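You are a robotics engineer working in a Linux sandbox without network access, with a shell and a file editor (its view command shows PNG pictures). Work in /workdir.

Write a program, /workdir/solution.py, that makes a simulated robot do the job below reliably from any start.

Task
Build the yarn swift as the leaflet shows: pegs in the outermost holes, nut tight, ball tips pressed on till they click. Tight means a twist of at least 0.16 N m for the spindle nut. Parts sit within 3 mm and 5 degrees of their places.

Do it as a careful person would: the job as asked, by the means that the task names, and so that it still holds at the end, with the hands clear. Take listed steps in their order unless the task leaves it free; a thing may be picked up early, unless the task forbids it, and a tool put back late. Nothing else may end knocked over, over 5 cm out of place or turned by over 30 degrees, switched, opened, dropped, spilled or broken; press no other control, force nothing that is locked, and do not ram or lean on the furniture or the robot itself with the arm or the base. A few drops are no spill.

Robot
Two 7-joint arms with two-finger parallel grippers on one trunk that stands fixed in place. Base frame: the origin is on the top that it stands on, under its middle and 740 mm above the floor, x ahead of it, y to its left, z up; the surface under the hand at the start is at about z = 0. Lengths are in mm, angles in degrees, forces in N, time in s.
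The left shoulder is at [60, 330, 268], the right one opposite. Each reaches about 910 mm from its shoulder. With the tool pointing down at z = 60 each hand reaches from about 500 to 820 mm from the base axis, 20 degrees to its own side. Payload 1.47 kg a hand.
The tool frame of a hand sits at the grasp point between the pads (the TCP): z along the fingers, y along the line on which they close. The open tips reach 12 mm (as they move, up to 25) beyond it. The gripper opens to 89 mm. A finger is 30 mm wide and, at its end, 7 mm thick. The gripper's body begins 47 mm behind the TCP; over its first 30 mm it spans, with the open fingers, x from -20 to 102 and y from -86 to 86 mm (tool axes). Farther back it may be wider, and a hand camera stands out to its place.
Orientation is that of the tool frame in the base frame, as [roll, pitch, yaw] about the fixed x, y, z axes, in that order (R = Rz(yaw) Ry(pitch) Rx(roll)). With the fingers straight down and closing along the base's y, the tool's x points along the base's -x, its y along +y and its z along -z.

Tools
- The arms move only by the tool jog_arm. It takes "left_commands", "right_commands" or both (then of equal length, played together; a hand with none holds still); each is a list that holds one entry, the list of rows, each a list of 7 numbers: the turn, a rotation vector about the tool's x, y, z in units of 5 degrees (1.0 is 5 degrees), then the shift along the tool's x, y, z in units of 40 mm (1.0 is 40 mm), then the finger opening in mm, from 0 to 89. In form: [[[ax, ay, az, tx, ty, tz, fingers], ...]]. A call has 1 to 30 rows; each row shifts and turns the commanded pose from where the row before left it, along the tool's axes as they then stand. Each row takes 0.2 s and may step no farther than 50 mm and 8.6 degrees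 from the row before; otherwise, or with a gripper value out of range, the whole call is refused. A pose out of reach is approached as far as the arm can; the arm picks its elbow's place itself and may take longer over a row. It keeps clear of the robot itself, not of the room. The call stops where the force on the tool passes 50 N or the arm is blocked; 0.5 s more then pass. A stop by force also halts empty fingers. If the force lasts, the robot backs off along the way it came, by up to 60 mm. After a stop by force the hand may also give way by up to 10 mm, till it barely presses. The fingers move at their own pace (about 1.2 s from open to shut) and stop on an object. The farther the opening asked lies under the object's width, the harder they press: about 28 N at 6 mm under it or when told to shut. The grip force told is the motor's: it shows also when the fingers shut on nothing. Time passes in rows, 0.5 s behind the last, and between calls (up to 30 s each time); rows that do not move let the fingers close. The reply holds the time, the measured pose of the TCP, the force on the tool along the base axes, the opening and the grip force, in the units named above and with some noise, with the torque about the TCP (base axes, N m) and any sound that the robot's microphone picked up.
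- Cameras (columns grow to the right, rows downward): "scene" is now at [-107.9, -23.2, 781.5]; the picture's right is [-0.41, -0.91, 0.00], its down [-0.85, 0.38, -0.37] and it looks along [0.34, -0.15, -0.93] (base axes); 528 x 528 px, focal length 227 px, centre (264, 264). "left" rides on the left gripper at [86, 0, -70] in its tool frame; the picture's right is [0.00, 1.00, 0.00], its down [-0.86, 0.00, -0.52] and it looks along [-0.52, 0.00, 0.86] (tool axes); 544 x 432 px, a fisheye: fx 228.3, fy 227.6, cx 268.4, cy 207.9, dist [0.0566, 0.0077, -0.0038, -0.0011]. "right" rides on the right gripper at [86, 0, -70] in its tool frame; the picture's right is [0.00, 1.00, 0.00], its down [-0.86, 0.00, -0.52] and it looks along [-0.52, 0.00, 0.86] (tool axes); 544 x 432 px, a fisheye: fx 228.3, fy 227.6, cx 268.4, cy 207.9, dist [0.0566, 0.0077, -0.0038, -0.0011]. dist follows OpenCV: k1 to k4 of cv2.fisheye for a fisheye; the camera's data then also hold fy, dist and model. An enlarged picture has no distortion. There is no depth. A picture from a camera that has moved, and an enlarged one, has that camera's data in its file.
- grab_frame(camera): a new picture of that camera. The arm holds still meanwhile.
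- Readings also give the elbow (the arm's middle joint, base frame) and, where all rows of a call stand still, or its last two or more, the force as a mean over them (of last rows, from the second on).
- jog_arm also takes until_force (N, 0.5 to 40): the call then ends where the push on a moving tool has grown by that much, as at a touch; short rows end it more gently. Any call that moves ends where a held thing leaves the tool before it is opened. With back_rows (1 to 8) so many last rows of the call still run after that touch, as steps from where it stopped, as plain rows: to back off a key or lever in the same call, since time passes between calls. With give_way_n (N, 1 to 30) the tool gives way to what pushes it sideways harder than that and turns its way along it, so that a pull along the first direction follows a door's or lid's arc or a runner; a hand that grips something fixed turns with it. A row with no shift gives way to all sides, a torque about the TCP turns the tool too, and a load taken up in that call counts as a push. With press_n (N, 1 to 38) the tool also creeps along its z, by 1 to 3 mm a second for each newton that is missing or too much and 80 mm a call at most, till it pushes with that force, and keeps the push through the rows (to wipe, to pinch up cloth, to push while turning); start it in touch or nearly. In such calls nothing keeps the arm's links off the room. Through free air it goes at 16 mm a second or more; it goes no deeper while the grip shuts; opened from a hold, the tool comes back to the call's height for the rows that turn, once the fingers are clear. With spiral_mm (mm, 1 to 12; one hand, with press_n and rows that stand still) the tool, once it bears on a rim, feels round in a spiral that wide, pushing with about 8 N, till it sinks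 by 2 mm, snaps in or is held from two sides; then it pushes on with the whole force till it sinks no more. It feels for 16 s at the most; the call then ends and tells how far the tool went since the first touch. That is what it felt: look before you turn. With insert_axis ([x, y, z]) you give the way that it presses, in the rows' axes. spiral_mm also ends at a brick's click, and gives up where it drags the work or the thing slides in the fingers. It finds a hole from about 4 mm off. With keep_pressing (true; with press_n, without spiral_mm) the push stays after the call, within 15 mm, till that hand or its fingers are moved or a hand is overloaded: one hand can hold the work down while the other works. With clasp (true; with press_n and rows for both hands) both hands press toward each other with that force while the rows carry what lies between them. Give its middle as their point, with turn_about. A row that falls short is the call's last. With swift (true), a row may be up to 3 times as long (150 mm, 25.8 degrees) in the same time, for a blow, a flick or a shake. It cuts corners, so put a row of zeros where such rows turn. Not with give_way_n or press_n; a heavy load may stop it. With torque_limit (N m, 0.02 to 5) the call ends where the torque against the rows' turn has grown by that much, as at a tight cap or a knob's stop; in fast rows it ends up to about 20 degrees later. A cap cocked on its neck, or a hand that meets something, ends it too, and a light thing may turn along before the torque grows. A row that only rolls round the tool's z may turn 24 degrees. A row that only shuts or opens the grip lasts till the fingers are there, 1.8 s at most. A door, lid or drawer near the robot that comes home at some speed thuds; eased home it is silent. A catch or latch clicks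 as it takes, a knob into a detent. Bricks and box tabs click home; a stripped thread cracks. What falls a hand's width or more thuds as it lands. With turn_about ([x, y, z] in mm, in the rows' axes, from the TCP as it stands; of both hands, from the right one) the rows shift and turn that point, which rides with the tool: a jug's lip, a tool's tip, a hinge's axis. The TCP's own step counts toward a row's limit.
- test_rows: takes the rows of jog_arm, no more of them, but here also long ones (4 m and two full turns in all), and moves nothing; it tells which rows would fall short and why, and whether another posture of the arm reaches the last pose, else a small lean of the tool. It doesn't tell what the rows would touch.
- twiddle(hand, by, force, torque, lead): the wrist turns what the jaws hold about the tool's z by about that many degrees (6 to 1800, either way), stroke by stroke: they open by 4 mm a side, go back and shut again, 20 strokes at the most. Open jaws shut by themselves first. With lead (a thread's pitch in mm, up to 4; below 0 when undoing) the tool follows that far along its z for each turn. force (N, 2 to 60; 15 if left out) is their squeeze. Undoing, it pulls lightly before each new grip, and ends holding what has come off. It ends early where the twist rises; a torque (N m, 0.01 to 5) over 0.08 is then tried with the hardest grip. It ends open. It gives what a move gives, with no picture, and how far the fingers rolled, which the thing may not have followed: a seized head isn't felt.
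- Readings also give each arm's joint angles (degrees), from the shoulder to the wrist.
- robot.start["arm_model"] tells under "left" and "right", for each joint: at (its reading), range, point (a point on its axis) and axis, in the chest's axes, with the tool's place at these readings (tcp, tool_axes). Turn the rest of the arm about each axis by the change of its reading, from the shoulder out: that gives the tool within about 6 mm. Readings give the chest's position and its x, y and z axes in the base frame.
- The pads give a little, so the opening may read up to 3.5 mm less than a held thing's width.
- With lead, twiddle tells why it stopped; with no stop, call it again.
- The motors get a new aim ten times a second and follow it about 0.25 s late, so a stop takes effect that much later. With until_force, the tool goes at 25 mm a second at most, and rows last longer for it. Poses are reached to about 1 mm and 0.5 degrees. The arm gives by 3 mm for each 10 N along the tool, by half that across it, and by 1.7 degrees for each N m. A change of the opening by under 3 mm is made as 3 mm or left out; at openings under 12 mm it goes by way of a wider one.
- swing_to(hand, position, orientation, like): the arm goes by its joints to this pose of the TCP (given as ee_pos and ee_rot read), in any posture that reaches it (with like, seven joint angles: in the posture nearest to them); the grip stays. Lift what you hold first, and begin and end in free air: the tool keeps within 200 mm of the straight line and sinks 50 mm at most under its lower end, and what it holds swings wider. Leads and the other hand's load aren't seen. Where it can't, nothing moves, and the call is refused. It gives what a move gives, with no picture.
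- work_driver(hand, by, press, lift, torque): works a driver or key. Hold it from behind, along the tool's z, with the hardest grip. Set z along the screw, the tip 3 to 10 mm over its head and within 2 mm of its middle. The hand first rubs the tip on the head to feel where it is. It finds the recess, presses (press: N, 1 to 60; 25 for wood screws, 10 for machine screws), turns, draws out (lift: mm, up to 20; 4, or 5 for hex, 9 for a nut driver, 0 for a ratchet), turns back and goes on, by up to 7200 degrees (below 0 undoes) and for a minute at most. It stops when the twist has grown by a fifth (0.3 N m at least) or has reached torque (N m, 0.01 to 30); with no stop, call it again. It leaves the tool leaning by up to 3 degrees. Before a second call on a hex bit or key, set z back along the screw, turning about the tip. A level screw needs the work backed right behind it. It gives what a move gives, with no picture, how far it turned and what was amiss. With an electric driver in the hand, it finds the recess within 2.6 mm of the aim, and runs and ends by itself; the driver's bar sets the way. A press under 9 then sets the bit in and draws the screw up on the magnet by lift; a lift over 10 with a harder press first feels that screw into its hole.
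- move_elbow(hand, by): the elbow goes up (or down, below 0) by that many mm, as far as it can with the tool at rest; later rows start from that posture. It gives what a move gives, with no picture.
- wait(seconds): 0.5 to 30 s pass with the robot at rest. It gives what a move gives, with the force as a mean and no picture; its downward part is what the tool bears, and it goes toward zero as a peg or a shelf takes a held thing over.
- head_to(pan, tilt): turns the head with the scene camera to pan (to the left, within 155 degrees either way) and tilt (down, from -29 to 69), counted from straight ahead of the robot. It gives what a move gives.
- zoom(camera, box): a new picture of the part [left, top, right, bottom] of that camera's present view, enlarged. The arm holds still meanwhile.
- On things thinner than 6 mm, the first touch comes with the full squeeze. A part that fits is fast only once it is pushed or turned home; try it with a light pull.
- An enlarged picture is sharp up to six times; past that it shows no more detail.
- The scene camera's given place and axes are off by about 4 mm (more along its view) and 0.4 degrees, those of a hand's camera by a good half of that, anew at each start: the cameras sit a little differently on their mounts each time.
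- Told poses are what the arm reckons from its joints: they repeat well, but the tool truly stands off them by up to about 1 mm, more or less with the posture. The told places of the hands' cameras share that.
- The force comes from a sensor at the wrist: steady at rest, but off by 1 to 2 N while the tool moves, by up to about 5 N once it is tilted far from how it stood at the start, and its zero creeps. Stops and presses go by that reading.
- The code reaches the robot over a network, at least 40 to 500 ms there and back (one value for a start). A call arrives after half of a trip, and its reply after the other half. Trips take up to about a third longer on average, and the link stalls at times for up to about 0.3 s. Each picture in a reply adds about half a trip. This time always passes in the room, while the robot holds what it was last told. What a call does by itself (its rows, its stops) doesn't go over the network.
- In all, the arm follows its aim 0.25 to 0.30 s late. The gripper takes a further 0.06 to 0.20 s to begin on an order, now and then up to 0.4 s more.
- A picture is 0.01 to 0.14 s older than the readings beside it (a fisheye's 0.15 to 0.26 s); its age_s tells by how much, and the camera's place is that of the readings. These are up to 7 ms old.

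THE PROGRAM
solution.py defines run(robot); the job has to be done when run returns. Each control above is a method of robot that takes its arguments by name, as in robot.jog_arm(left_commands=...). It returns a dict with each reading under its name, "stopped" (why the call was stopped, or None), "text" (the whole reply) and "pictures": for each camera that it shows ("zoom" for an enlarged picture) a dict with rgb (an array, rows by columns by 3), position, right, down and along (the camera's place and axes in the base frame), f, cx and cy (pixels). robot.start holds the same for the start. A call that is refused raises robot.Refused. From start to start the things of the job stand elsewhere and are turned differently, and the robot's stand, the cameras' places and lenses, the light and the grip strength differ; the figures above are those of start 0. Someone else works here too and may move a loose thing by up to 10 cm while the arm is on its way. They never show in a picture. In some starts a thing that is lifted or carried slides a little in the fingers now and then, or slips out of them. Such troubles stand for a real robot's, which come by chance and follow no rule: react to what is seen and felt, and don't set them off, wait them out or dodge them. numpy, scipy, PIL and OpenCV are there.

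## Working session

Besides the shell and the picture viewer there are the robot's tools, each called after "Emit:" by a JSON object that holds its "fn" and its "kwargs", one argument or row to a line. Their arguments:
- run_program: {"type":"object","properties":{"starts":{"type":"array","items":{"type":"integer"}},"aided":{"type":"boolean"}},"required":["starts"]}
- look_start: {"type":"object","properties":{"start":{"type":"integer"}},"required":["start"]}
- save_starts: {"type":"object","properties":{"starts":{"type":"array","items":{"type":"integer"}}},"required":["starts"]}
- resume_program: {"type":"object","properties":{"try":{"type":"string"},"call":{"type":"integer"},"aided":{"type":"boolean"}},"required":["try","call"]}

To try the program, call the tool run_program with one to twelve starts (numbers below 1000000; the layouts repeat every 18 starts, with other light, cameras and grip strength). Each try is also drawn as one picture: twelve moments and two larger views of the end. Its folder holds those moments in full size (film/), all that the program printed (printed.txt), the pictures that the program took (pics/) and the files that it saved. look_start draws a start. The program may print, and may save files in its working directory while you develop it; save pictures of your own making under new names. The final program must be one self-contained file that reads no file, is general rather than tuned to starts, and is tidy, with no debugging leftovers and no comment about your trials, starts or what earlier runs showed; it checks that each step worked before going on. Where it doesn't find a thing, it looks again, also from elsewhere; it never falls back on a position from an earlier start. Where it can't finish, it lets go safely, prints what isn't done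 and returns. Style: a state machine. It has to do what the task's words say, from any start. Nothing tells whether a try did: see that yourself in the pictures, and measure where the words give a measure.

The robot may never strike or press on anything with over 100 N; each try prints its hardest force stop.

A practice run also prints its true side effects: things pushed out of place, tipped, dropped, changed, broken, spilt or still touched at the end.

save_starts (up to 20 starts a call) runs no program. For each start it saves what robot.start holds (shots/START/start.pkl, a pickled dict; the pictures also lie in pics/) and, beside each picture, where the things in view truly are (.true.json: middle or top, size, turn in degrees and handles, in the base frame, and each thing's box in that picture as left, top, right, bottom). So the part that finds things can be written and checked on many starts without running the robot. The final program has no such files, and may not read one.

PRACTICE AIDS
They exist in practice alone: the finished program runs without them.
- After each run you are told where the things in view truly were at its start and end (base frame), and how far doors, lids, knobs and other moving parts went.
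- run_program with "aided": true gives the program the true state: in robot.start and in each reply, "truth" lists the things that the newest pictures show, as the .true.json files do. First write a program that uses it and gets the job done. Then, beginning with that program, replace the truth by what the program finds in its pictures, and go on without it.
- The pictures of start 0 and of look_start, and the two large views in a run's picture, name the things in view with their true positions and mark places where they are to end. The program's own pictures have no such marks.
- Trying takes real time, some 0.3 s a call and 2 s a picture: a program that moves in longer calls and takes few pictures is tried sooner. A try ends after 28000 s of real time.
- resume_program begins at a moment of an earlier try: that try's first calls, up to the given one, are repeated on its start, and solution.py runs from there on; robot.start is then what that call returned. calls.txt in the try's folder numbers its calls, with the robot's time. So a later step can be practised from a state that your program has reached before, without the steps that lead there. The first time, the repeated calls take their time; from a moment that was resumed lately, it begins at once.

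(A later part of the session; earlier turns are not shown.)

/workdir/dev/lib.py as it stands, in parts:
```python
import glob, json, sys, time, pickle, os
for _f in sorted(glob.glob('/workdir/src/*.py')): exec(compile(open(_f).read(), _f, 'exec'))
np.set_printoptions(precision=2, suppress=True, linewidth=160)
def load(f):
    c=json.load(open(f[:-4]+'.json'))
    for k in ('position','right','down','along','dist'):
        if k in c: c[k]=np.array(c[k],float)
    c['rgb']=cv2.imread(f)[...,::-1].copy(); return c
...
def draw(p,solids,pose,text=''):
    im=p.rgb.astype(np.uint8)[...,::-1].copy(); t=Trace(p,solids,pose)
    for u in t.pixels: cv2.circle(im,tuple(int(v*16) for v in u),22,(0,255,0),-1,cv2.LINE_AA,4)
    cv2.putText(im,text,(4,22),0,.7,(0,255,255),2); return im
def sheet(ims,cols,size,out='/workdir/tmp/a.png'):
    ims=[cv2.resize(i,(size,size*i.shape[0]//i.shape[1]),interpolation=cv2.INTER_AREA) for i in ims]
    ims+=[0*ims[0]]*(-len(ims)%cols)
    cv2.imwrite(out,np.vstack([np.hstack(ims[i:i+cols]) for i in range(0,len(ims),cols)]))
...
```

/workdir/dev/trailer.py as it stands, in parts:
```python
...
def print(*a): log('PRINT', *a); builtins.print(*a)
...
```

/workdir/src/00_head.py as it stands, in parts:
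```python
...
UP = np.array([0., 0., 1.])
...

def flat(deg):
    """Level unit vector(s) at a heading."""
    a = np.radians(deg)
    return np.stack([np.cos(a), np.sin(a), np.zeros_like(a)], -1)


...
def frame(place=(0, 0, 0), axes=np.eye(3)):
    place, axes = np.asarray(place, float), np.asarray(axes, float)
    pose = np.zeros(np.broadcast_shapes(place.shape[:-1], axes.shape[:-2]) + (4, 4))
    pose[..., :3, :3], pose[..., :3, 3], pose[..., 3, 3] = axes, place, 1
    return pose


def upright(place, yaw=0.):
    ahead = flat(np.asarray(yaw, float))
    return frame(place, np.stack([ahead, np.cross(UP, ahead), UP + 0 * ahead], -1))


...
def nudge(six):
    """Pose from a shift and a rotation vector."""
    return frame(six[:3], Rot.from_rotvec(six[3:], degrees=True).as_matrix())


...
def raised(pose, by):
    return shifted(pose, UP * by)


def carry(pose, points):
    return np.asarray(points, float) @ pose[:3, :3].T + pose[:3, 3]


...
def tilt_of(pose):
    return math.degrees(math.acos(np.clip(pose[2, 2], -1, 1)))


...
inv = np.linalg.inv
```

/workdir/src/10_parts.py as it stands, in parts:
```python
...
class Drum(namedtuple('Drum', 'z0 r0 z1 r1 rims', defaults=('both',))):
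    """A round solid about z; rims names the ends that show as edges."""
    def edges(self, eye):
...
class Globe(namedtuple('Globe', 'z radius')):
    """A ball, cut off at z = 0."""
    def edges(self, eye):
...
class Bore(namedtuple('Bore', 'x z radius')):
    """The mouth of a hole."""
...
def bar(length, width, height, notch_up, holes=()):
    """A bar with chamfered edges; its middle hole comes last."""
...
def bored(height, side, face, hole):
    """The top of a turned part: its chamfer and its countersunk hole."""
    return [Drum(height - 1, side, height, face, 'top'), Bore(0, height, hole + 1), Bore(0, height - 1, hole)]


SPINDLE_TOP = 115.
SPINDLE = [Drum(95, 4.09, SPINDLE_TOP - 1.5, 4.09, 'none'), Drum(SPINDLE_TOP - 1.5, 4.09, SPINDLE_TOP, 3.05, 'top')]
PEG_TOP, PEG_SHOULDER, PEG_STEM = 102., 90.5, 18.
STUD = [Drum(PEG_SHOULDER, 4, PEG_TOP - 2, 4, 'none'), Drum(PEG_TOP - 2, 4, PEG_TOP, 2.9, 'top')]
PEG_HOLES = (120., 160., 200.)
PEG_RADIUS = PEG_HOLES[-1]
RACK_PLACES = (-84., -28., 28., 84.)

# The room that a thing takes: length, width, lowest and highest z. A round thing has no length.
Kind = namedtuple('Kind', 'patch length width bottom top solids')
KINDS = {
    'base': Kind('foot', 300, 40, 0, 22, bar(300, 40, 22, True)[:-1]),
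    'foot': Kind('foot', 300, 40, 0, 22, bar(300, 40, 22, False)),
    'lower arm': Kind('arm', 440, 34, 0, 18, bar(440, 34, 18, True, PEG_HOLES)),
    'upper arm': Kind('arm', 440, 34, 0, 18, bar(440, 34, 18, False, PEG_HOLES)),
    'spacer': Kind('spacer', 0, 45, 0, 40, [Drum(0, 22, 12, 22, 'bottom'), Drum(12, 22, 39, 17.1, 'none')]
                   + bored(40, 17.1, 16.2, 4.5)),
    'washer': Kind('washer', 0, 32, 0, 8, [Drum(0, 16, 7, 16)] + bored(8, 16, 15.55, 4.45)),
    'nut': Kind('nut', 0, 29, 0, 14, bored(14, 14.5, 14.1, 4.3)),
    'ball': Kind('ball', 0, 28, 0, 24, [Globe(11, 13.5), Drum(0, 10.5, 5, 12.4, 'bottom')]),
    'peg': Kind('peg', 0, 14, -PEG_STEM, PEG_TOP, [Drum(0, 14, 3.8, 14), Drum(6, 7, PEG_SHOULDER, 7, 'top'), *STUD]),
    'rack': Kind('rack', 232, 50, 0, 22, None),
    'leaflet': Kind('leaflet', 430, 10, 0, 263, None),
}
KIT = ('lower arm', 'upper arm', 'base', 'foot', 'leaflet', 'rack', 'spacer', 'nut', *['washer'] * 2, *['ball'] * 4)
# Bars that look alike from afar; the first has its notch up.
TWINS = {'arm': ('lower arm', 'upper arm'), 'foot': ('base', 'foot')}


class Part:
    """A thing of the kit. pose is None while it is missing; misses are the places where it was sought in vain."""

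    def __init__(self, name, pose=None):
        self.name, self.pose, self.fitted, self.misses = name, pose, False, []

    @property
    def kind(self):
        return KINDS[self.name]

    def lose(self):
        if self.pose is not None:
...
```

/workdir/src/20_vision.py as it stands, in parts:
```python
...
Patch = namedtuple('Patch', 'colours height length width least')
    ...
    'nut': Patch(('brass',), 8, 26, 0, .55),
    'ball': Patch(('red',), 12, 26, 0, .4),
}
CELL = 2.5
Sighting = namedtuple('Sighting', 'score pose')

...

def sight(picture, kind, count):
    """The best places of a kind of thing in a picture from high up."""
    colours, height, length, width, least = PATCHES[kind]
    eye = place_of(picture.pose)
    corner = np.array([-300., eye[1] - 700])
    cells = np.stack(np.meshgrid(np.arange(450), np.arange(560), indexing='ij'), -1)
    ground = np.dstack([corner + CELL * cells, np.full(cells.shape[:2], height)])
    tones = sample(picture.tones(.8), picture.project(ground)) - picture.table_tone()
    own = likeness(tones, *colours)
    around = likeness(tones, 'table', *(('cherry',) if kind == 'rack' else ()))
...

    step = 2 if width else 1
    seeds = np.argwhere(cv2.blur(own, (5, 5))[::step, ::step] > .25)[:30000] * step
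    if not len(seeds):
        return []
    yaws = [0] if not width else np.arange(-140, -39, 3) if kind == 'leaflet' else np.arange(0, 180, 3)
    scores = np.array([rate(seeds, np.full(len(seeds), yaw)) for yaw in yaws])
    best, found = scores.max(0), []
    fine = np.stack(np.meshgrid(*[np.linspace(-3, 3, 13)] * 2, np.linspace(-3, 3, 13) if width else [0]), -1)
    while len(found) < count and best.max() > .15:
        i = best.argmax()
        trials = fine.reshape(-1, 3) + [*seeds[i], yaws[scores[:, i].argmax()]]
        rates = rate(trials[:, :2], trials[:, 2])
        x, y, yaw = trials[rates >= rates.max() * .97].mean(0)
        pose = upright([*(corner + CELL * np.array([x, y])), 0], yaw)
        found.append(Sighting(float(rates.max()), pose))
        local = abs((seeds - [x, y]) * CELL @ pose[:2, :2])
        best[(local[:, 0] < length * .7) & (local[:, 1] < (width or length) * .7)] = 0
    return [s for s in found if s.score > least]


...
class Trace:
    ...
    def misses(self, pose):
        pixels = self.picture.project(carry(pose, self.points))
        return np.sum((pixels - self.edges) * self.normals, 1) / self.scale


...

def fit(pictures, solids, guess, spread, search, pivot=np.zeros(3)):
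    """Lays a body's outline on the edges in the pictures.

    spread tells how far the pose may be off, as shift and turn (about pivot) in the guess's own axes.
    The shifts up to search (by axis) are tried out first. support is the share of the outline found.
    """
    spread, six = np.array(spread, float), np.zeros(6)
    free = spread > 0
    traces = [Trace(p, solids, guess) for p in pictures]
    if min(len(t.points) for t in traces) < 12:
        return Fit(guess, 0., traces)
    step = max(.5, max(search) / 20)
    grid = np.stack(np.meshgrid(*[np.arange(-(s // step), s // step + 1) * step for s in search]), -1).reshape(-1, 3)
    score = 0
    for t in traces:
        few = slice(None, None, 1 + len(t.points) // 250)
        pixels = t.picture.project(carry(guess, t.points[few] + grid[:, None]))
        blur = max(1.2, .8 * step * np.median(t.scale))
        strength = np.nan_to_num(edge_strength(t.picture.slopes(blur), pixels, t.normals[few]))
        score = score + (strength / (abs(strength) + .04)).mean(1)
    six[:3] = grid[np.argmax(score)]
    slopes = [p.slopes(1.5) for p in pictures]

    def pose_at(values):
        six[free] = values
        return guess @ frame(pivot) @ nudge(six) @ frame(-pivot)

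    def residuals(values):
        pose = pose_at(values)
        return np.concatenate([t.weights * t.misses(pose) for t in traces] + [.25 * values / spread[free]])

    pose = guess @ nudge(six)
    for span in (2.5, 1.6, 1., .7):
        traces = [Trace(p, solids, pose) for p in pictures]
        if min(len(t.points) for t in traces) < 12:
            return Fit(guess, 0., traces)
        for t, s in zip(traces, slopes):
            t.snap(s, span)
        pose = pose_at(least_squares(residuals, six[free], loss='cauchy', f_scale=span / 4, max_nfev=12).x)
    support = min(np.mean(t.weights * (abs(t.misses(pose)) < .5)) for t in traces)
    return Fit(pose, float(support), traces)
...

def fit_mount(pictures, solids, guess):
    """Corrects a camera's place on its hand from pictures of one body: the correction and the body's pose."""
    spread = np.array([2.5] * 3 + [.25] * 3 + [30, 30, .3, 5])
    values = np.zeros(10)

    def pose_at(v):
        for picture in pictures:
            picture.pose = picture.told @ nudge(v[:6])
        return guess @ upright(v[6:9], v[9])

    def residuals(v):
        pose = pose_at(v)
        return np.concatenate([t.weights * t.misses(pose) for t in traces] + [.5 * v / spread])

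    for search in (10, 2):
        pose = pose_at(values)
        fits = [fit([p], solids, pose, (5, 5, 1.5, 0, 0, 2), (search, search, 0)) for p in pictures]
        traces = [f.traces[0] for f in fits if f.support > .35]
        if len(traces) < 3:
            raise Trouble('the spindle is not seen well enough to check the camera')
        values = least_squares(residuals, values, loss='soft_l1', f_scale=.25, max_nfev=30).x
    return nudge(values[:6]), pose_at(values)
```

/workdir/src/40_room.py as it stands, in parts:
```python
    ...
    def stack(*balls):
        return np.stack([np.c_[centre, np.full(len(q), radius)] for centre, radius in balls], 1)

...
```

View /workdir/tmp/a.png

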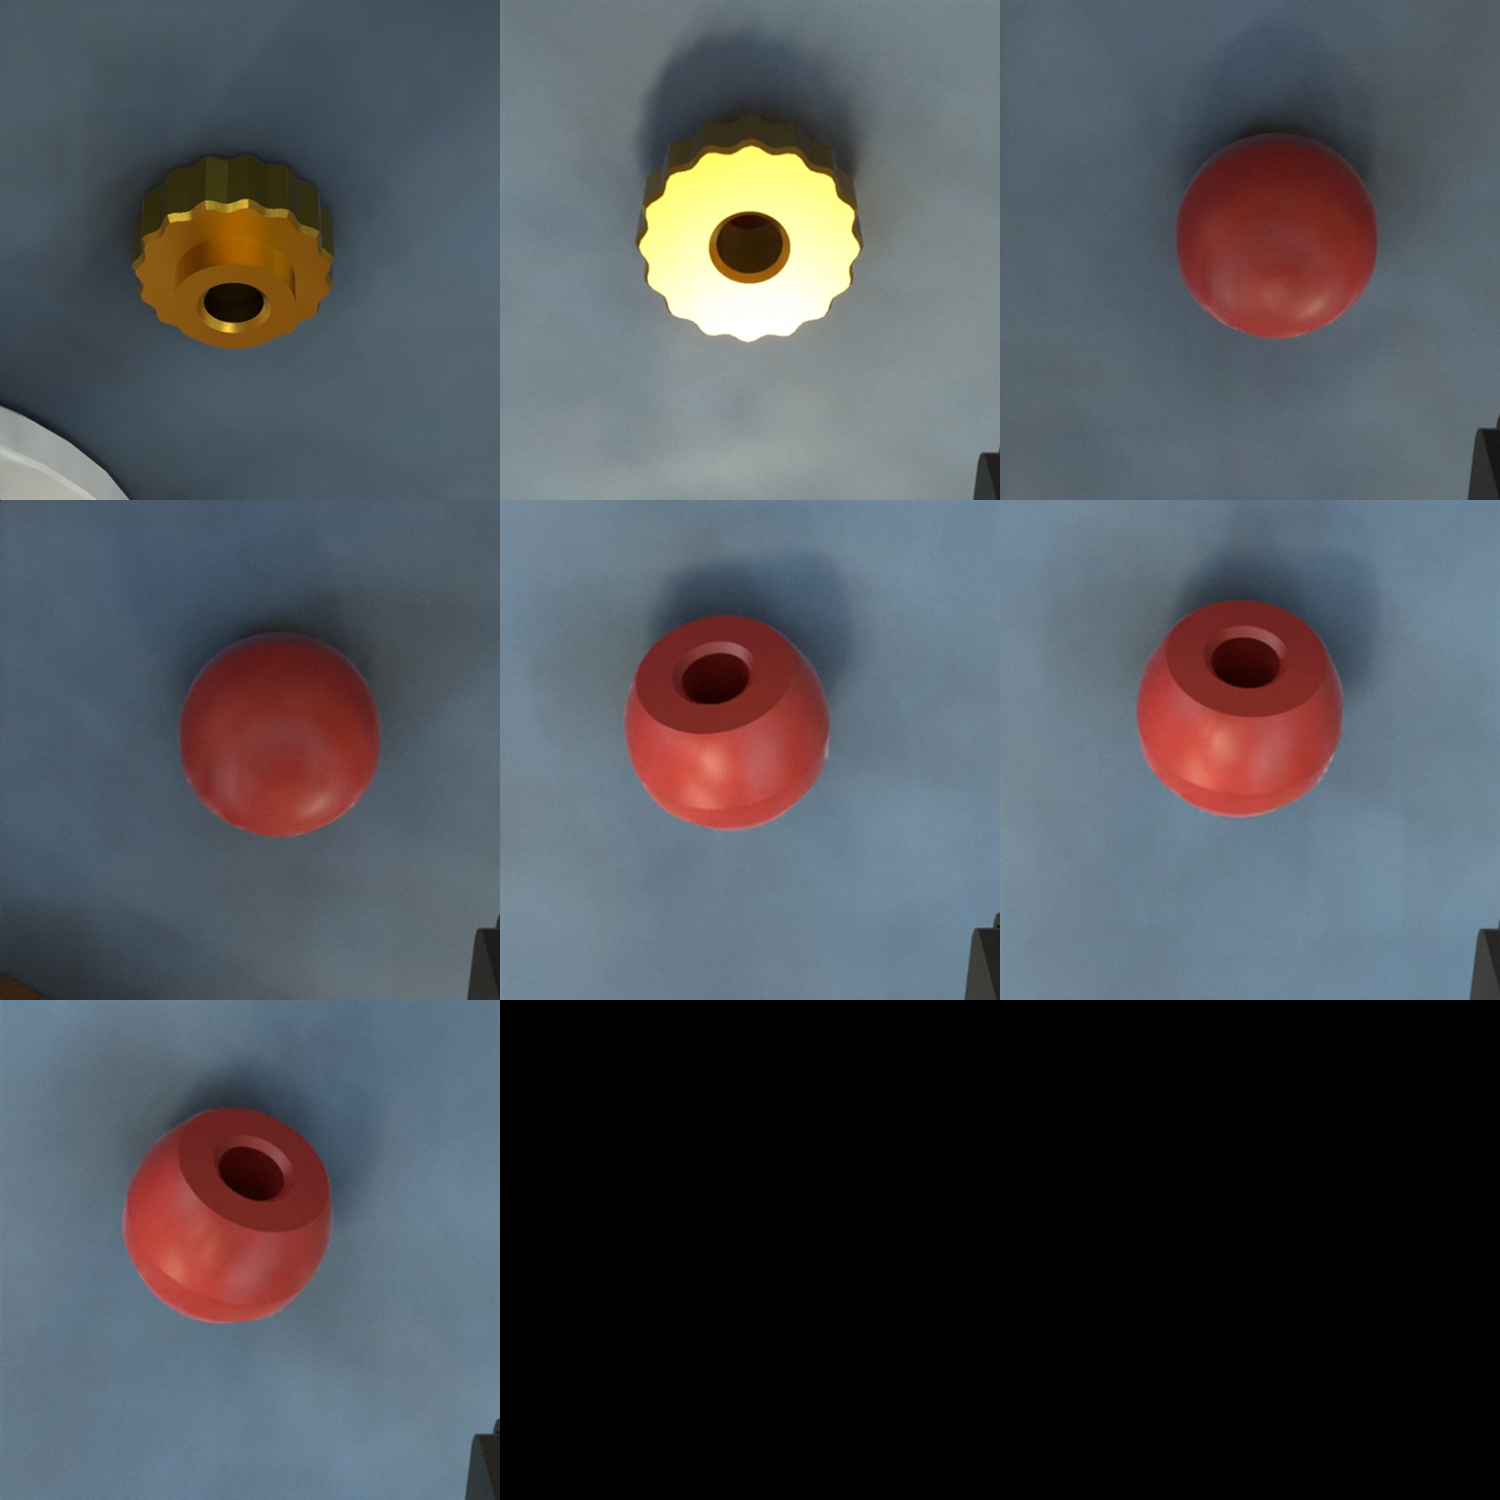

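```bash
cd /workdir && rm -rf tmp/src_033 && cp -r src tmp/src_033 && python3 - <<'E'
import re
def sub(f,a,b,n=1):
    p='/workdir/src/'+f; s=open(p).read(); assert s.count(a)>=1,(f,a); assert n!=1 or s.count(a)==1,(f,a,s.count(a)); open(p,'w').write(s.replace(a,b))
f='10_parts.py'
s=open('src/'+f).read(); i=s.index('SPINDLE_TOP = 115.')
s=s[:i]+'''SPINDLE_TOP = 115.
SPINDLE = [Drum(95, 4.09, SPINDLE_TOP - 1.5, 4.09, 'none'), Drum(SPINDLE_TOP - 1.5, 4.09, SPINDLE_TOP, 3.05, 'top')]
PEG_TOP, PEG_SHOULDER, PEG_STEM = 99.5, 89.5, 16.
STUD = [Drum(PEG_SHOULDER, 3.85, PEG_TOP - 1.6, 3.85, 'none'), Drum(PEG_TOP - 1.6, 3.85, PEG_TOP, 2.85, 'top')]
PEG_HOLES = (120., 160., 200.)
PEG_RADIUS = PEG_HOLES[-1]
RACK_PLACES = (-84., -28., 28., 84.)

# The room that a thing takes: length, width, lowest and highest z. A round thing has no length.
Kind = namedtuple('Kind', 'patch length width bottom top solids')
KINDS = {
    'base': Kind('foot', 300, 40, 0, 22, [*bar(300, 40, 22, True)[:-1], Drum(22, 4.09, 95, 4.09, 'none'), *SPINDLE]),
    'foot': Kind('foot', 300, 40, 0, 22, bar(300, 40, 22, False)),
    'lower arm': Kind('arm', 440, 34, 0, 18, bar(440, 34, 18, True, PEG_HOLES)),
    'upper arm': Kind('arm', 440, 34, 0, 18, bar(440, 34, 18, False, PEG_HOLES)),
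    'spacer': Kind('spacer', 0, 45, 0, 40, [Drum(0, 22, 12, 22, 'bottom'), Drum(12, 22, 39, 17.1, 'none'),
                                            Bore(0, 0, 5.5), *bored(39.6, 17.1, 16.2, 4.5)]),
    'washer': Kind('washer', 0, 32, 0, 8, [Drum(0, 16, 6.6, 16, 'bottom'), *bored(7.6, 16, 15.55, 4.45)]),
    'nut': Kind('nut', 0, 29, 0, 14, [Drum(0, 9, 4, 9), Drum(4, 14.7, 13, 14.7, 'bottom'),
                                      Bore(0, 0, 5.3), *bored(14, 14.7, 14.2, 4.3)]),
    'ball': Kind('ball', 0, 28, 0, 24, [Globe(10, 13.6), Drum(0, 9.8, 4, 12.2, 'bottom'),
                                        Bore(0, 0, 5.2), Bore(0, 1, 4.1)]),
    'peg': Kind('peg', 0, 14, -PEG_STEM, PEG_TOP, [Drum(-PEG_STEM, 4.8, 0, 4.8, 'none'), Drum(0, 14, 3.5, 14),
                                                   Drum(6, 6.85, PEG_SHOULDER, 6.85, 'top'), *STUD]),
    'rack': Kind('rack', 232, 50, 0, 22, None),
    'leaflet': Kind('leaflet', 430, 10, 0, 263, None),
}
KIT = ('lower arm', 'upper arm', 'base', 'foot', 'leaflet', 'rack', 'spacer', 'nut',
       *['washer'] * 2, *['ball'] * 4, *['peg'] * 4)
# Bars that look alike from afar; the first has its notch up.
TWINS = {'arm': ('lower arm', 'upper arm'), 'foot': ('base', 'foot')}
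# The tilts at which a part can come to rest on the table.
RESTS = {'base': (0, 90), 'spacer': (0, 100, 180), 'nut': (0, 90, 180), 'ball': (0, 112, 145, 180), 'peg': (94.5,)}


def resting(name, tilt):
    """The pose of a part that rests on the table with its middle over the origin and its top tilted toward x."""
    kind = KINDS[name]
    if not tilt:
        return np.eye(4)
    pose = nudge([0, 0, 0, 0, tilt, 0]) @ upright(-UP * (kind.bottom + kind.top) / 2, 90 * bool(kind.length))
    eye = carry(inv(pose), (0, 999, 0))
    points = np.vstack([edge for solid in kind.solids for edge, _ in solid.edges(eye)])
    return raised(pose, -carry(pose, points)[:, 2].min())


class Part:
    """A thing of the kit. pose is None while it is missing; misses are the places where it was sought in vain."""

    def __init__(self, name, pose=None):
        self.name, self.pose, self.fitted, self.misses = name, pose, False, []

    @property
    def kind(self):
        return KINDS[self.name]

    @property
    def fallen(self):
        return self.pose is not None and tilt_of(self.pose) > 45

    @property
    def rest(self):
        """The part's pose in a level frame under its middle."""
        return resting(self.name, tilt_of(self.pose) * self.fallen)

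    def lose(self):
        if self.pose is not None:
            self.misses.append(self.pose)
        self.pose, self.fitted = None, False
'''
open('src/'+f,'w').write(s)

f='20_vision.py'
sub(f,"""    'ball': Patch(('red',), 12, 26, 0, .4),
""","""    'ball': Patch(('red',), 12, 26, 0, .4),
    'peg': Patch(('cherry',), 9, 108, 14, .6),
    'tipped base': Patch(('walnut',), 30, 300, 24, .66),
""")
sub(f,'''def sight(picture, kind, count):
    """The best places of a kind of thing in a picture from high up."""''','''def sight(picture, kind, count, strictness):
    """The best places of a kind of thing in a picture from high up."""''')
sub(f,"if s.score > least]","if s.score > least * strictness]")
sub(f,'''def fit(pictures, solids, guess, spread, search, pivot=np.zeros(3)):
    """Lays a body's outline on the edges in the pictures.

    spread tells how far the pose may be off, as shift and turn (about pivot) in the guess's own axes.
''','''def fit(pictures, solids, guess, spread, search, about=np.eye(4)):
    """Lays a body's outline on the edges in the pictures.

    spread tells how far the pose may be off, as shift and turn of a frame about that rides on the body.
''')
sub(f,"""    grid = np.stack(np.meshgrid(*[np.arange(-(s // step), s // step + 1) * step for s in search]), -1).reshape(-1, 3)
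""","""    grid = lattice(*[np.arange(-(s // step), s // step + 1) * step for s in search])
""")
sub(f,"t.points[few] + grid[:, None]))","t.points[few] + grid[:, None] @ about[:3, :3].T))")
sub(f,"guess @ frame(pivot) @ nudge(six) @ frame(-pivot)","guess @ about @ nudge(six) @ inv(about)")
sub(f,"    pose = guess @ nudge(six)\n","    pose = guess @ about @ nudge(six) @ inv(about)\n")
sub(f,"""    fine = np.stack(np.meshgrid(*[np.linspace(-3, 3, 13)] * 2, np.linspace(-3, 3, 13) if width else [0]), -1)
""","""    fine = lattice(*[np.linspace(-3, 3, 13)] * 2, np.linspace(-3, 3, 13) if width else [0])
""")
sub(f,"fine.reshape(-1, 3) + ","fine + ")
sub(f,'''def fit_mount(''','''def fit_rest(picture, part):
    """The fit of that way to rest on the table which explains most of a part's edges."""
    ground, fits = part.pose @ inv(part.rest), []
    for tilt in RESTS[part.name]:
        rest, turned = resting(part.name, tilt), bool(tilt % 180)
        spread = (8, 8, 0, 0, 0, 8 * bool(turned or part.kind.length))
        for yaw in range(0, 360, 360 if not turned else 90 if part.name in ('base', 'peg') else 15):
            guess = ground @ upright((0, 0, 0), yaw) @ rest
            fits.append(fit([picture], part.kind.solids, guess, spread, (15, 15, 0), inv(rest)))
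    return max(fits, key=lambda f: len(f.traces[0].points) * (f.support - .5) + 4 * f.pose[2, 2] - 99 * (not f.support))


def fit_mount(''')
sub('00_head.py','''def flat(deg):''','''def lattice(*ranges):
    """A row for each combination of the values."""
    return np.stack(np.meshgrid(*ranges), -1).reshape(-1, len(ranges))


def flat(deg):''')
E
cat > tmp/d5.py <<'E'
import sys; sys.path.insert(0,'dev')
from lib import *
g=pickle.load(open('tmp/fallen.pkl','rb')); ims=[]
for s,n,w,P,S,X in g:
    name='nut' if n in(49,50) else 'ball'; t=time.time()
    f=fit_rest(P,Part(name,X)); u=fit([P],KINDS[name].solids,X,(8,8,0,0,0,0),(15,15,0))
    fr=fit([P],KINDS[name].solids,f.pose,(3,3,3,10,10,0),(0,0,0),frame(UP*10))
    print(s,n,name,'tilt %.0f sup %.2f n %d | upright %.2f n %d | free tilt %.0f %.2f'%(tilt_of(f.pose),f.support,len(f.traces[0].points),u.support,len(u.traces[0].points),tilt_of(fr.pose),fr.support),carry(fr.pose,UP*10),'%.1fs'%(time.time()-t)); ims.append(draw(P,KINDS[name].solids,f.pose))
sheet(ims,4,390)
E
python3 tmp/d5.py
```

```text
21 49 nut tilt 0 sup 0.67 n 129 | upright 0.67 n 129 | free tilt 4 0.67 [  25.21 -174.19    6.87] 2.8s
21 50 nut tilt 180 sup 0.61 n 187 | upright 0.47 n 129 | free tilt 179 0.68 [  56.12 -206.37    4.93] 2.9s
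20 49 nut tilt 0 sup 0.90 n 152 | upright 0.90 n 152 | free tilt 1 0.88 [  78.38 -804.27    8.52] 2.9s
20 75 ball tilt 0 sup 0.94 n 64 | upright 0.94 n 64 | free tilt 1 0.95 [ 350.01 -649.33    9.86] 4.9s
20 80 ball tilt 0 sup 0.95 n 64 | upright 0.95 n 64 | free tilt 2 0.92 [ 275.95 -581.25    9.93] 5.0s
20 86 ball tilt 112 sup 0.97 n 133 | upright 0.70 n 64 | free tilt 111 0.96 [333.87  12.54  14.57] 4.8s
20 93 ball tilt 112 sup 0.97 n 132 | upright 0.70 n 64 | free tilt 111 0.96 [336.07  13.48  14.79] 4.6s
20 100 ball tilt 112 sup 0.95 n 133 | upright 0.72 n 64 | free tilt 111 0.96 [337.11  14.97  14.45] 4.6s
```

View /workdir/tmp/a.png

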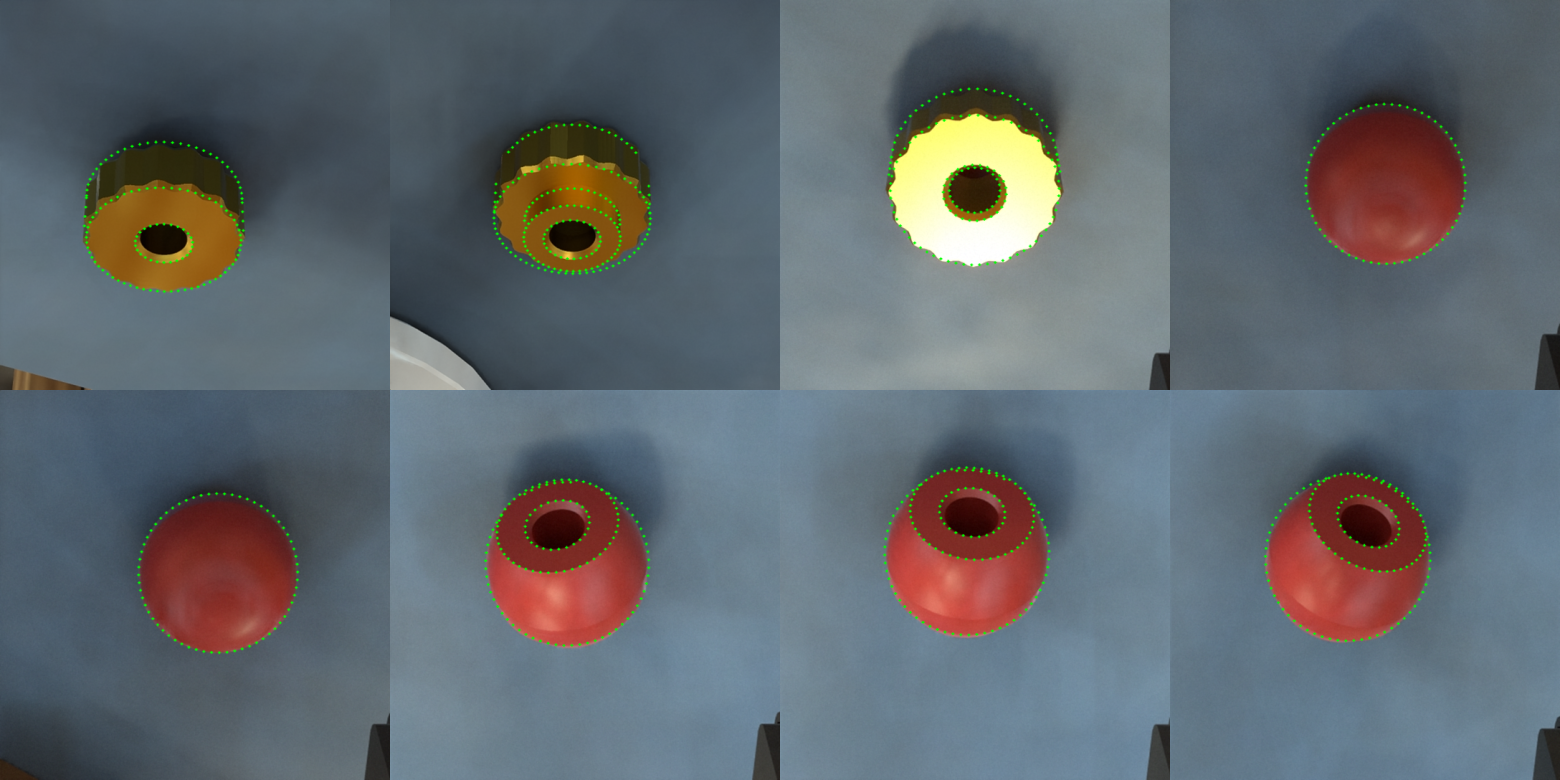

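```bash
cd /workdir && wc -l src/* && cat src/00_head.py src/10_parts.py
```

```text
  116 src/00_head.py
  166 src/10_parts.py
  317 src/20_vision.py
  236 src/30_arms.py
  220 src/40_room.py
  185 src/50_plan.py
  505 src/60_job.py
 1745 total
"""Builds the yarn swift as its leaflet shows.

Lengths are in mm, angles in degrees, forces in N. A pose is a 4 x 4 matrix. A part's own frame
lies in the middle of its underside (a peg's under its collar), z up and x along a bar.
"""
import math
from collections import namedtuple
from contextlib import suppress
from copy import copy
from itertools import islice, product

import cv2
import numpy as np
from scipy.optimize import least_squares
from scipy.sparse.csgraph import dijkstra
from scipy.spatial.transform import Rotation as Rot


class Trouble(Exception):
    """A step did not go as it should."""


# ---------------------------------------------------------------- geometry

UP = np.array([0., 0., 1.])


def norm(v):
    return np.linalg.norm(v, axis=-1)


def dot(a, b):
    return np.sum(a * b, -1)


def unit(v):
    return v / np.maximum(norm(v), 1e-9)[..., None]


def wrap(deg, period=360.):
    return (deg + period / 2) % period - period / 2


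def lattice(*ranges):
    """A row for each combination of the values."""
    return np.stack(np.meshgrid(*ranges), -1).reshape(-1, len(ranges))


def flat(deg):
    """Level unit vector(s) at a heading."""
    a = np.radians(deg)
    return np.stack([np.cos(a), np.sin(a), np.zeros_like(a)], -1)


def heading_of(v):
    return np.degrees(np.arctan2(v[..., 1], v[..., 0]))


def frame(place=(0, 0, 0), axes=np.eye(3)):
    place, axes = np.asarray(place, float), np.asarray(axes, float)
    pose = np.zeros(np.broadcast_shapes(place.shape[:-1], axes.shape[:-2]) + (4, 4))
    pose[..., :3, :3], pose[..., :3, 3], pose[..., 3, 3] = axes, place, 1
    return pose


def upright(place, yaw=0.):
    ahead = flat(np.asarray(yaw, float))
    return frame(place, np.stack([ahead, np.cross(UP, ahead), UP + 0 * ahead], -1))


def downward(place, heading, lean=0.):
    """Tool pose: fingers down, the camera toward heading, the wrist leaning that way by lean."""
    heading, lean = np.broadcast_arrays(np.asarray(heading, float), np.radians(lean))
    ahead, c, s = flat(heading), np.cos(lean)[..., None], np.sin(lean)[..., None]
    return frame(place, np.stack([ahead * c - UP * s, flat(heading - 90), -UP * c - ahead * s], -1))


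def nudge(six):
    """Pose from a shift and a rotation vector."""
    return frame(six[:3], Rot.from_rotvec(six[3:], degrees=True).as_matrix())


def shifted(pose, by):
    return frame(pose[..., :3, 3] + by, pose[..., :3, :3])


def raised(pose, by):
    return shifted(pose, UP * by)


def carry(pose, points):
    return np.asarray(points, float) @ pose[:3, :3].T + pose[:3, 3]


def place_of(pose):
    return pose[..., :3, 3]


def yaw_of(pose):
    return heading_of(pose[..., :3, 0])


def tilt_of(pose):
    return math.degrees(math.acos(np.clip(pose[2, 2], -1, 1)))


def turn_between(a, b):
    return Rot.from_matrix(a[:3, :3].T @ b[:3, :3]).as_rotvec(degrees=True)


def between(a, b, share):
    turn = Rot.from_rotvec(turn_between(a, b) * share, degrees=True).as_matrix()
    return frame(place_of(a) + (place_of(b) - place_of(a)) * share, a[:3, :3] @ turn)


inv = np.linalg.inv


# ---------------------------------------------------------------- shapes of the parts

def ring(centre, radius):
    rim = flat(np.linspace(0, 360, int(np.clip(5 * radius, 24, 64)), endpoint=False))
    return np.asarray(centre, float) + radius * rim, np.cross(UP, rim)


def stretch(a, b, spacing=3.):
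    a, b = np.asarray(a, float), np.asarray(b, float)
    count = max(2, int(norm(b - a) / spacing))
    shares = (np.arange(count)[:, None] + .5) / count
    return a + shares * (b - a), np.tile(unit(b - a), (count, 1))


class Drum(namedtuple('Drum', 'z0 r0 z1 r1 rims', defaults=('both',))):
    """A round solid about z; rims names the ends that show as edges."""

    def edges(self, eye):
        found = [ring((0, 0, z), r) for z, r, end in ((self.z0, self.r0, 'bottom'), (self.z1, self.r1, 'top'))
                 if self.rims in ('both', end)]
        grazing = (self.r0 + (self.r1 - self.r0) * (eye[2] - self.z0) / (self.z1 - self.z0)) / max(norm(eye[:2]), 1e-6)
        if abs(grazing) < .9 and self.z1 - self.z0 > 4:
            for side in flat(heading_of(eye) + np.array([1, -1]) * math.degrees(math.acos(grazing))):
                found.append(stretch(side * self.r0 + UP * self.z0, side * self.r1 + UP * self.z1, 2.))
        return found

    def holds(self, p):
        radius = np.interp(p[..., 2], (self.z0, self.z1), (self.r0, self.r1))
        return (p[..., 2] > self.z0) & (p[..., 2] < self.z1) & (norm(p[..., :2]) < radius - .05)


class Globe(namedtuple('Globe', 'z radius')):
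    """A ball, cut off at z = 0."""

    def edges(self, eye):
        view = eye - UP * self.z
        near = self.radius / norm(view)
        across = unit(np.cross(view, [.01, 1, 0]))
        axes = np.stack([across, np.cross(unit(view), across), unit(view)])
        points, tangents = ring((0, 0, self.radius * near), self.radius * math.sqrt(1 - near ** 2))
        points = points @ axes + UP * self.z
        return [(points[points[:, 2] > 0], (tangents @ axes)[points[:, 2] > 0])]

    def holds(self, p):
        return (p[..., 2] > 0) & (norm(p - UP * self.z) < self.radius - .3)


class Block(namedtuple('Block', 'x0 x1 width z0 z1')):
    """A stretch of a bar."""

    def edges(self, eye):
        half = self.width / 2
        found = [stretch((self.x0, y, z), (self.x1, y, z)) for y in (-half, half) for z in (self.z0, self.z1)]
        return found + [stretch((x, -half, self.z1), (x, half, self.z1), 1.5) for x in (self.x0, self.x1)]

    def holds(self, p):
        return ((p[..., 0] > self.x0) & (p[..., 0] < self.x1) & (abs(p[..., 1]) < self.width / 2)
                & (p[..., 2] > self.z0) & (p[..., 2] < self.z1))


class Bore(namedtuple('Bore', 'x z radius')):
    """The mouth of a hole."""

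    def edges(self, eye):
        return [ring((self.x, 0, self.z), self.radius)]

    def holds(self, p):
        return np.zeros(p.shape[:-1], bool)


class Notch(namedtuple('Notch', 'x width z')):
    """Two edges across a bar, x from its middle."""

    def edges(self, eye):
        return [stretch((x, 3 - self.width / 2, self.z), (x, self.width / 2 - 3, self.z), 1.5) for x in (-self.x, self.x)]

    def holds(self, p):
        return np.zeros(p.shape[:-1], bool)


def bar(length, width, height, notch_up, holes=()):
    """A bar with chamfered edges; its middle hole comes last."""
    end, face, notch, mouth = length / 2, width - .4, width / 2 + .3, width / 2 + 1.8
    holes = [Bore(side * x, height, 5.15) for x in holes for side in (-1, 1)]
    if not notch_up:
        return [Block(-end, end, face, 0, height), *holes, Bore(0, height, 5.15)]
    return [Block(-end, -mouth, face, 0, height), Block(mouth, end, face, 0, height), Notch(notch, width, height - 1.5),
            Block(-notch, notch, face, 0, height / 2), *holes, Bore(0, height / 2, 5.15)]


def bored(height, side, face, hole):
    """The top of a turned part: its chamfer and its countersunk hole."""
    return [Drum(height - 1, side, height, face, 'top'), Bore(0, height, hole + 1), Bore(0, height - 1, hole)]


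SPINDLE_TOP = 115.
SPINDLE = [Drum(95, 4.09, SPINDLE_TOP - 1.5, 4.09, 'none'), Drum(SPINDLE_TOP - 1.5, 4.09, SPINDLE_TOP, 3.05, 'top')]
PEG_TOP, PEG_SHOULDER, PEG_STEM = 99.5, 89.5, 16.
STUD = [Drum(PEG_SHOULDER, 3.85, PEG_TOP - 1.6, 3.85, 'none'), Drum(PEG_TOP - 1.6, 3.85, PEG_TOP, 2.85, 'top')]
PEG_HOLES = (120., 160., 200.)
PEG_RADIUS = PEG_HOLES[-1]
RACK_PLACES = (-84., -28., 28., 84.)

# The room that a thing takes: length, width, lowest and highest z. A round thing has no length.
Kind = namedtuple('Kind', 'patch length width bottom top solids')
KINDS = {
    'base': Kind('foot', 300, 40, 0, 22, [*bar(300, 40, 22, True)[:-1], Drum(22, 4.09, 95, 4.09, 'none'), *SPINDLE]),
    'foot': Kind('foot', 300, 40, 0, 22, bar(300, 40, 22, False)),
    'lower arm': Kind('arm', 440, 34, 0, 18, bar(440, 34, 18, True, PEG_HOLES)),
    'upper arm': Kind('arm', 440, 34, 0, 18, bar(440, 34, 18, False, PEG_HOLES)),
    'spacer': Kind('spacer', 0, 45, 0, 40, [Drum(0, 22, 12, 22, 'bottom'), Drum(12, 22, 39, 17.1, 'none'),
                                            Bore(0, 0, 5.5), *bored(39.6, 17.1, 16.2, 4.5)]),
    'washer': Kind('washer', 0, 32, 0, 8, [Drum(0, 16, 6.6, 16, 'bottom'), *bored(7.6, 16, 15.55, 4.45)]),
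    'nut': Kind('nut', 0, 29, 0, 14, [Drum(0, 9, 4, 9), Drum(4, 14.7, 13, 14.7, 'bottom'),
                                      Bore(0, 0, 5.3), *bored(14, 14.7, 14.2, 4.3)]),
    'ball': Kind('ball', 0, 28, 0, 24, [Globe(10, 13.6), Drum(0, 9.8, 4, 12.2, 'bottom'),
                                        Bore(0, 0, 5.2), Bore(0, 1, 4.1)]),
    'peg': Kind('peg', 0, 14, -PEG_STEM, PEG_TOP, [Drum(-PEG_STEM, 4.8, 0, 4.8, 'none'), Drum(0, 14, 3.5, 14),
                                                   Drum(6, 6.85, PEG_SHOULDER, 6.85, 'top'), *STUD]),
    'rack': Kind('rack', 232, 50, 0, 22, None),
    'leaflet': Kind('leaflet', 430, 10, 0, 263, None),
}
KIT = ('lower arm', 'upper arm', 'base', 'foot', 'leaflet', 'rack', 'spacer', 'nut',
       *['washer'] * 2, *['ball'] * 4, *['peg'] * 4)
# Bars that look alike from afar; the first has its notch up.
TWINS = {'arm': ('lower arm', 'upper arm'), 'foot': ('base', 'foot')}
# The tilts at which a part can come to rest on the table.
RESTS = {'base': (0, 90), 'spacer': (0, 100, 180), 'nut': (0, 90, 180), 'ball': (0, 112, 145, 180), 'peg': (94.5,)}


def resting(name, tilt):
    """The pose of a part that rests on the table with its middle over the origin and its top tilted toward x."""
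    kind = KINDS[name]
    if not tilt:
        return np.eye(4)
    pose = nudge([0, 0, 0, 0, tilt, 0]) @ upright(-UP * (kind.bottom + kind.top) / 2, 90 * bool(kind.length))
    eye = carry(inv(pose), (0, 999, 0))
    points = np.vstack([edge for solid in kind.solids for edge, _ in solid.edges(eye)])
    return raised(pose, -carry(pose, points)[:, 2].min())


class Part:
    """A thing of the kit. pose is None while it is missing; misses are the places where it was sought in vain."""

    def __init__(self, name, pose=None):
        self.name, self.pose, self.fitted, self.misses = name, pose, False, []

    @property
    def kind(self):
        return KINDS[self.name]

    @property
    def fallen(self):
        return self.pose is not None and tilt_of(self.pose) > 45

    @property
    def rest(self):
        """The part's pose in a level frame under its middle."""
        return resting(self.name, tilt_of(self.pose) * self.fallen)

    def lose(self):
        if self.pose is not None:
            self.misses.append(self.pose)
        self.pose, self.fitted = None, False
```

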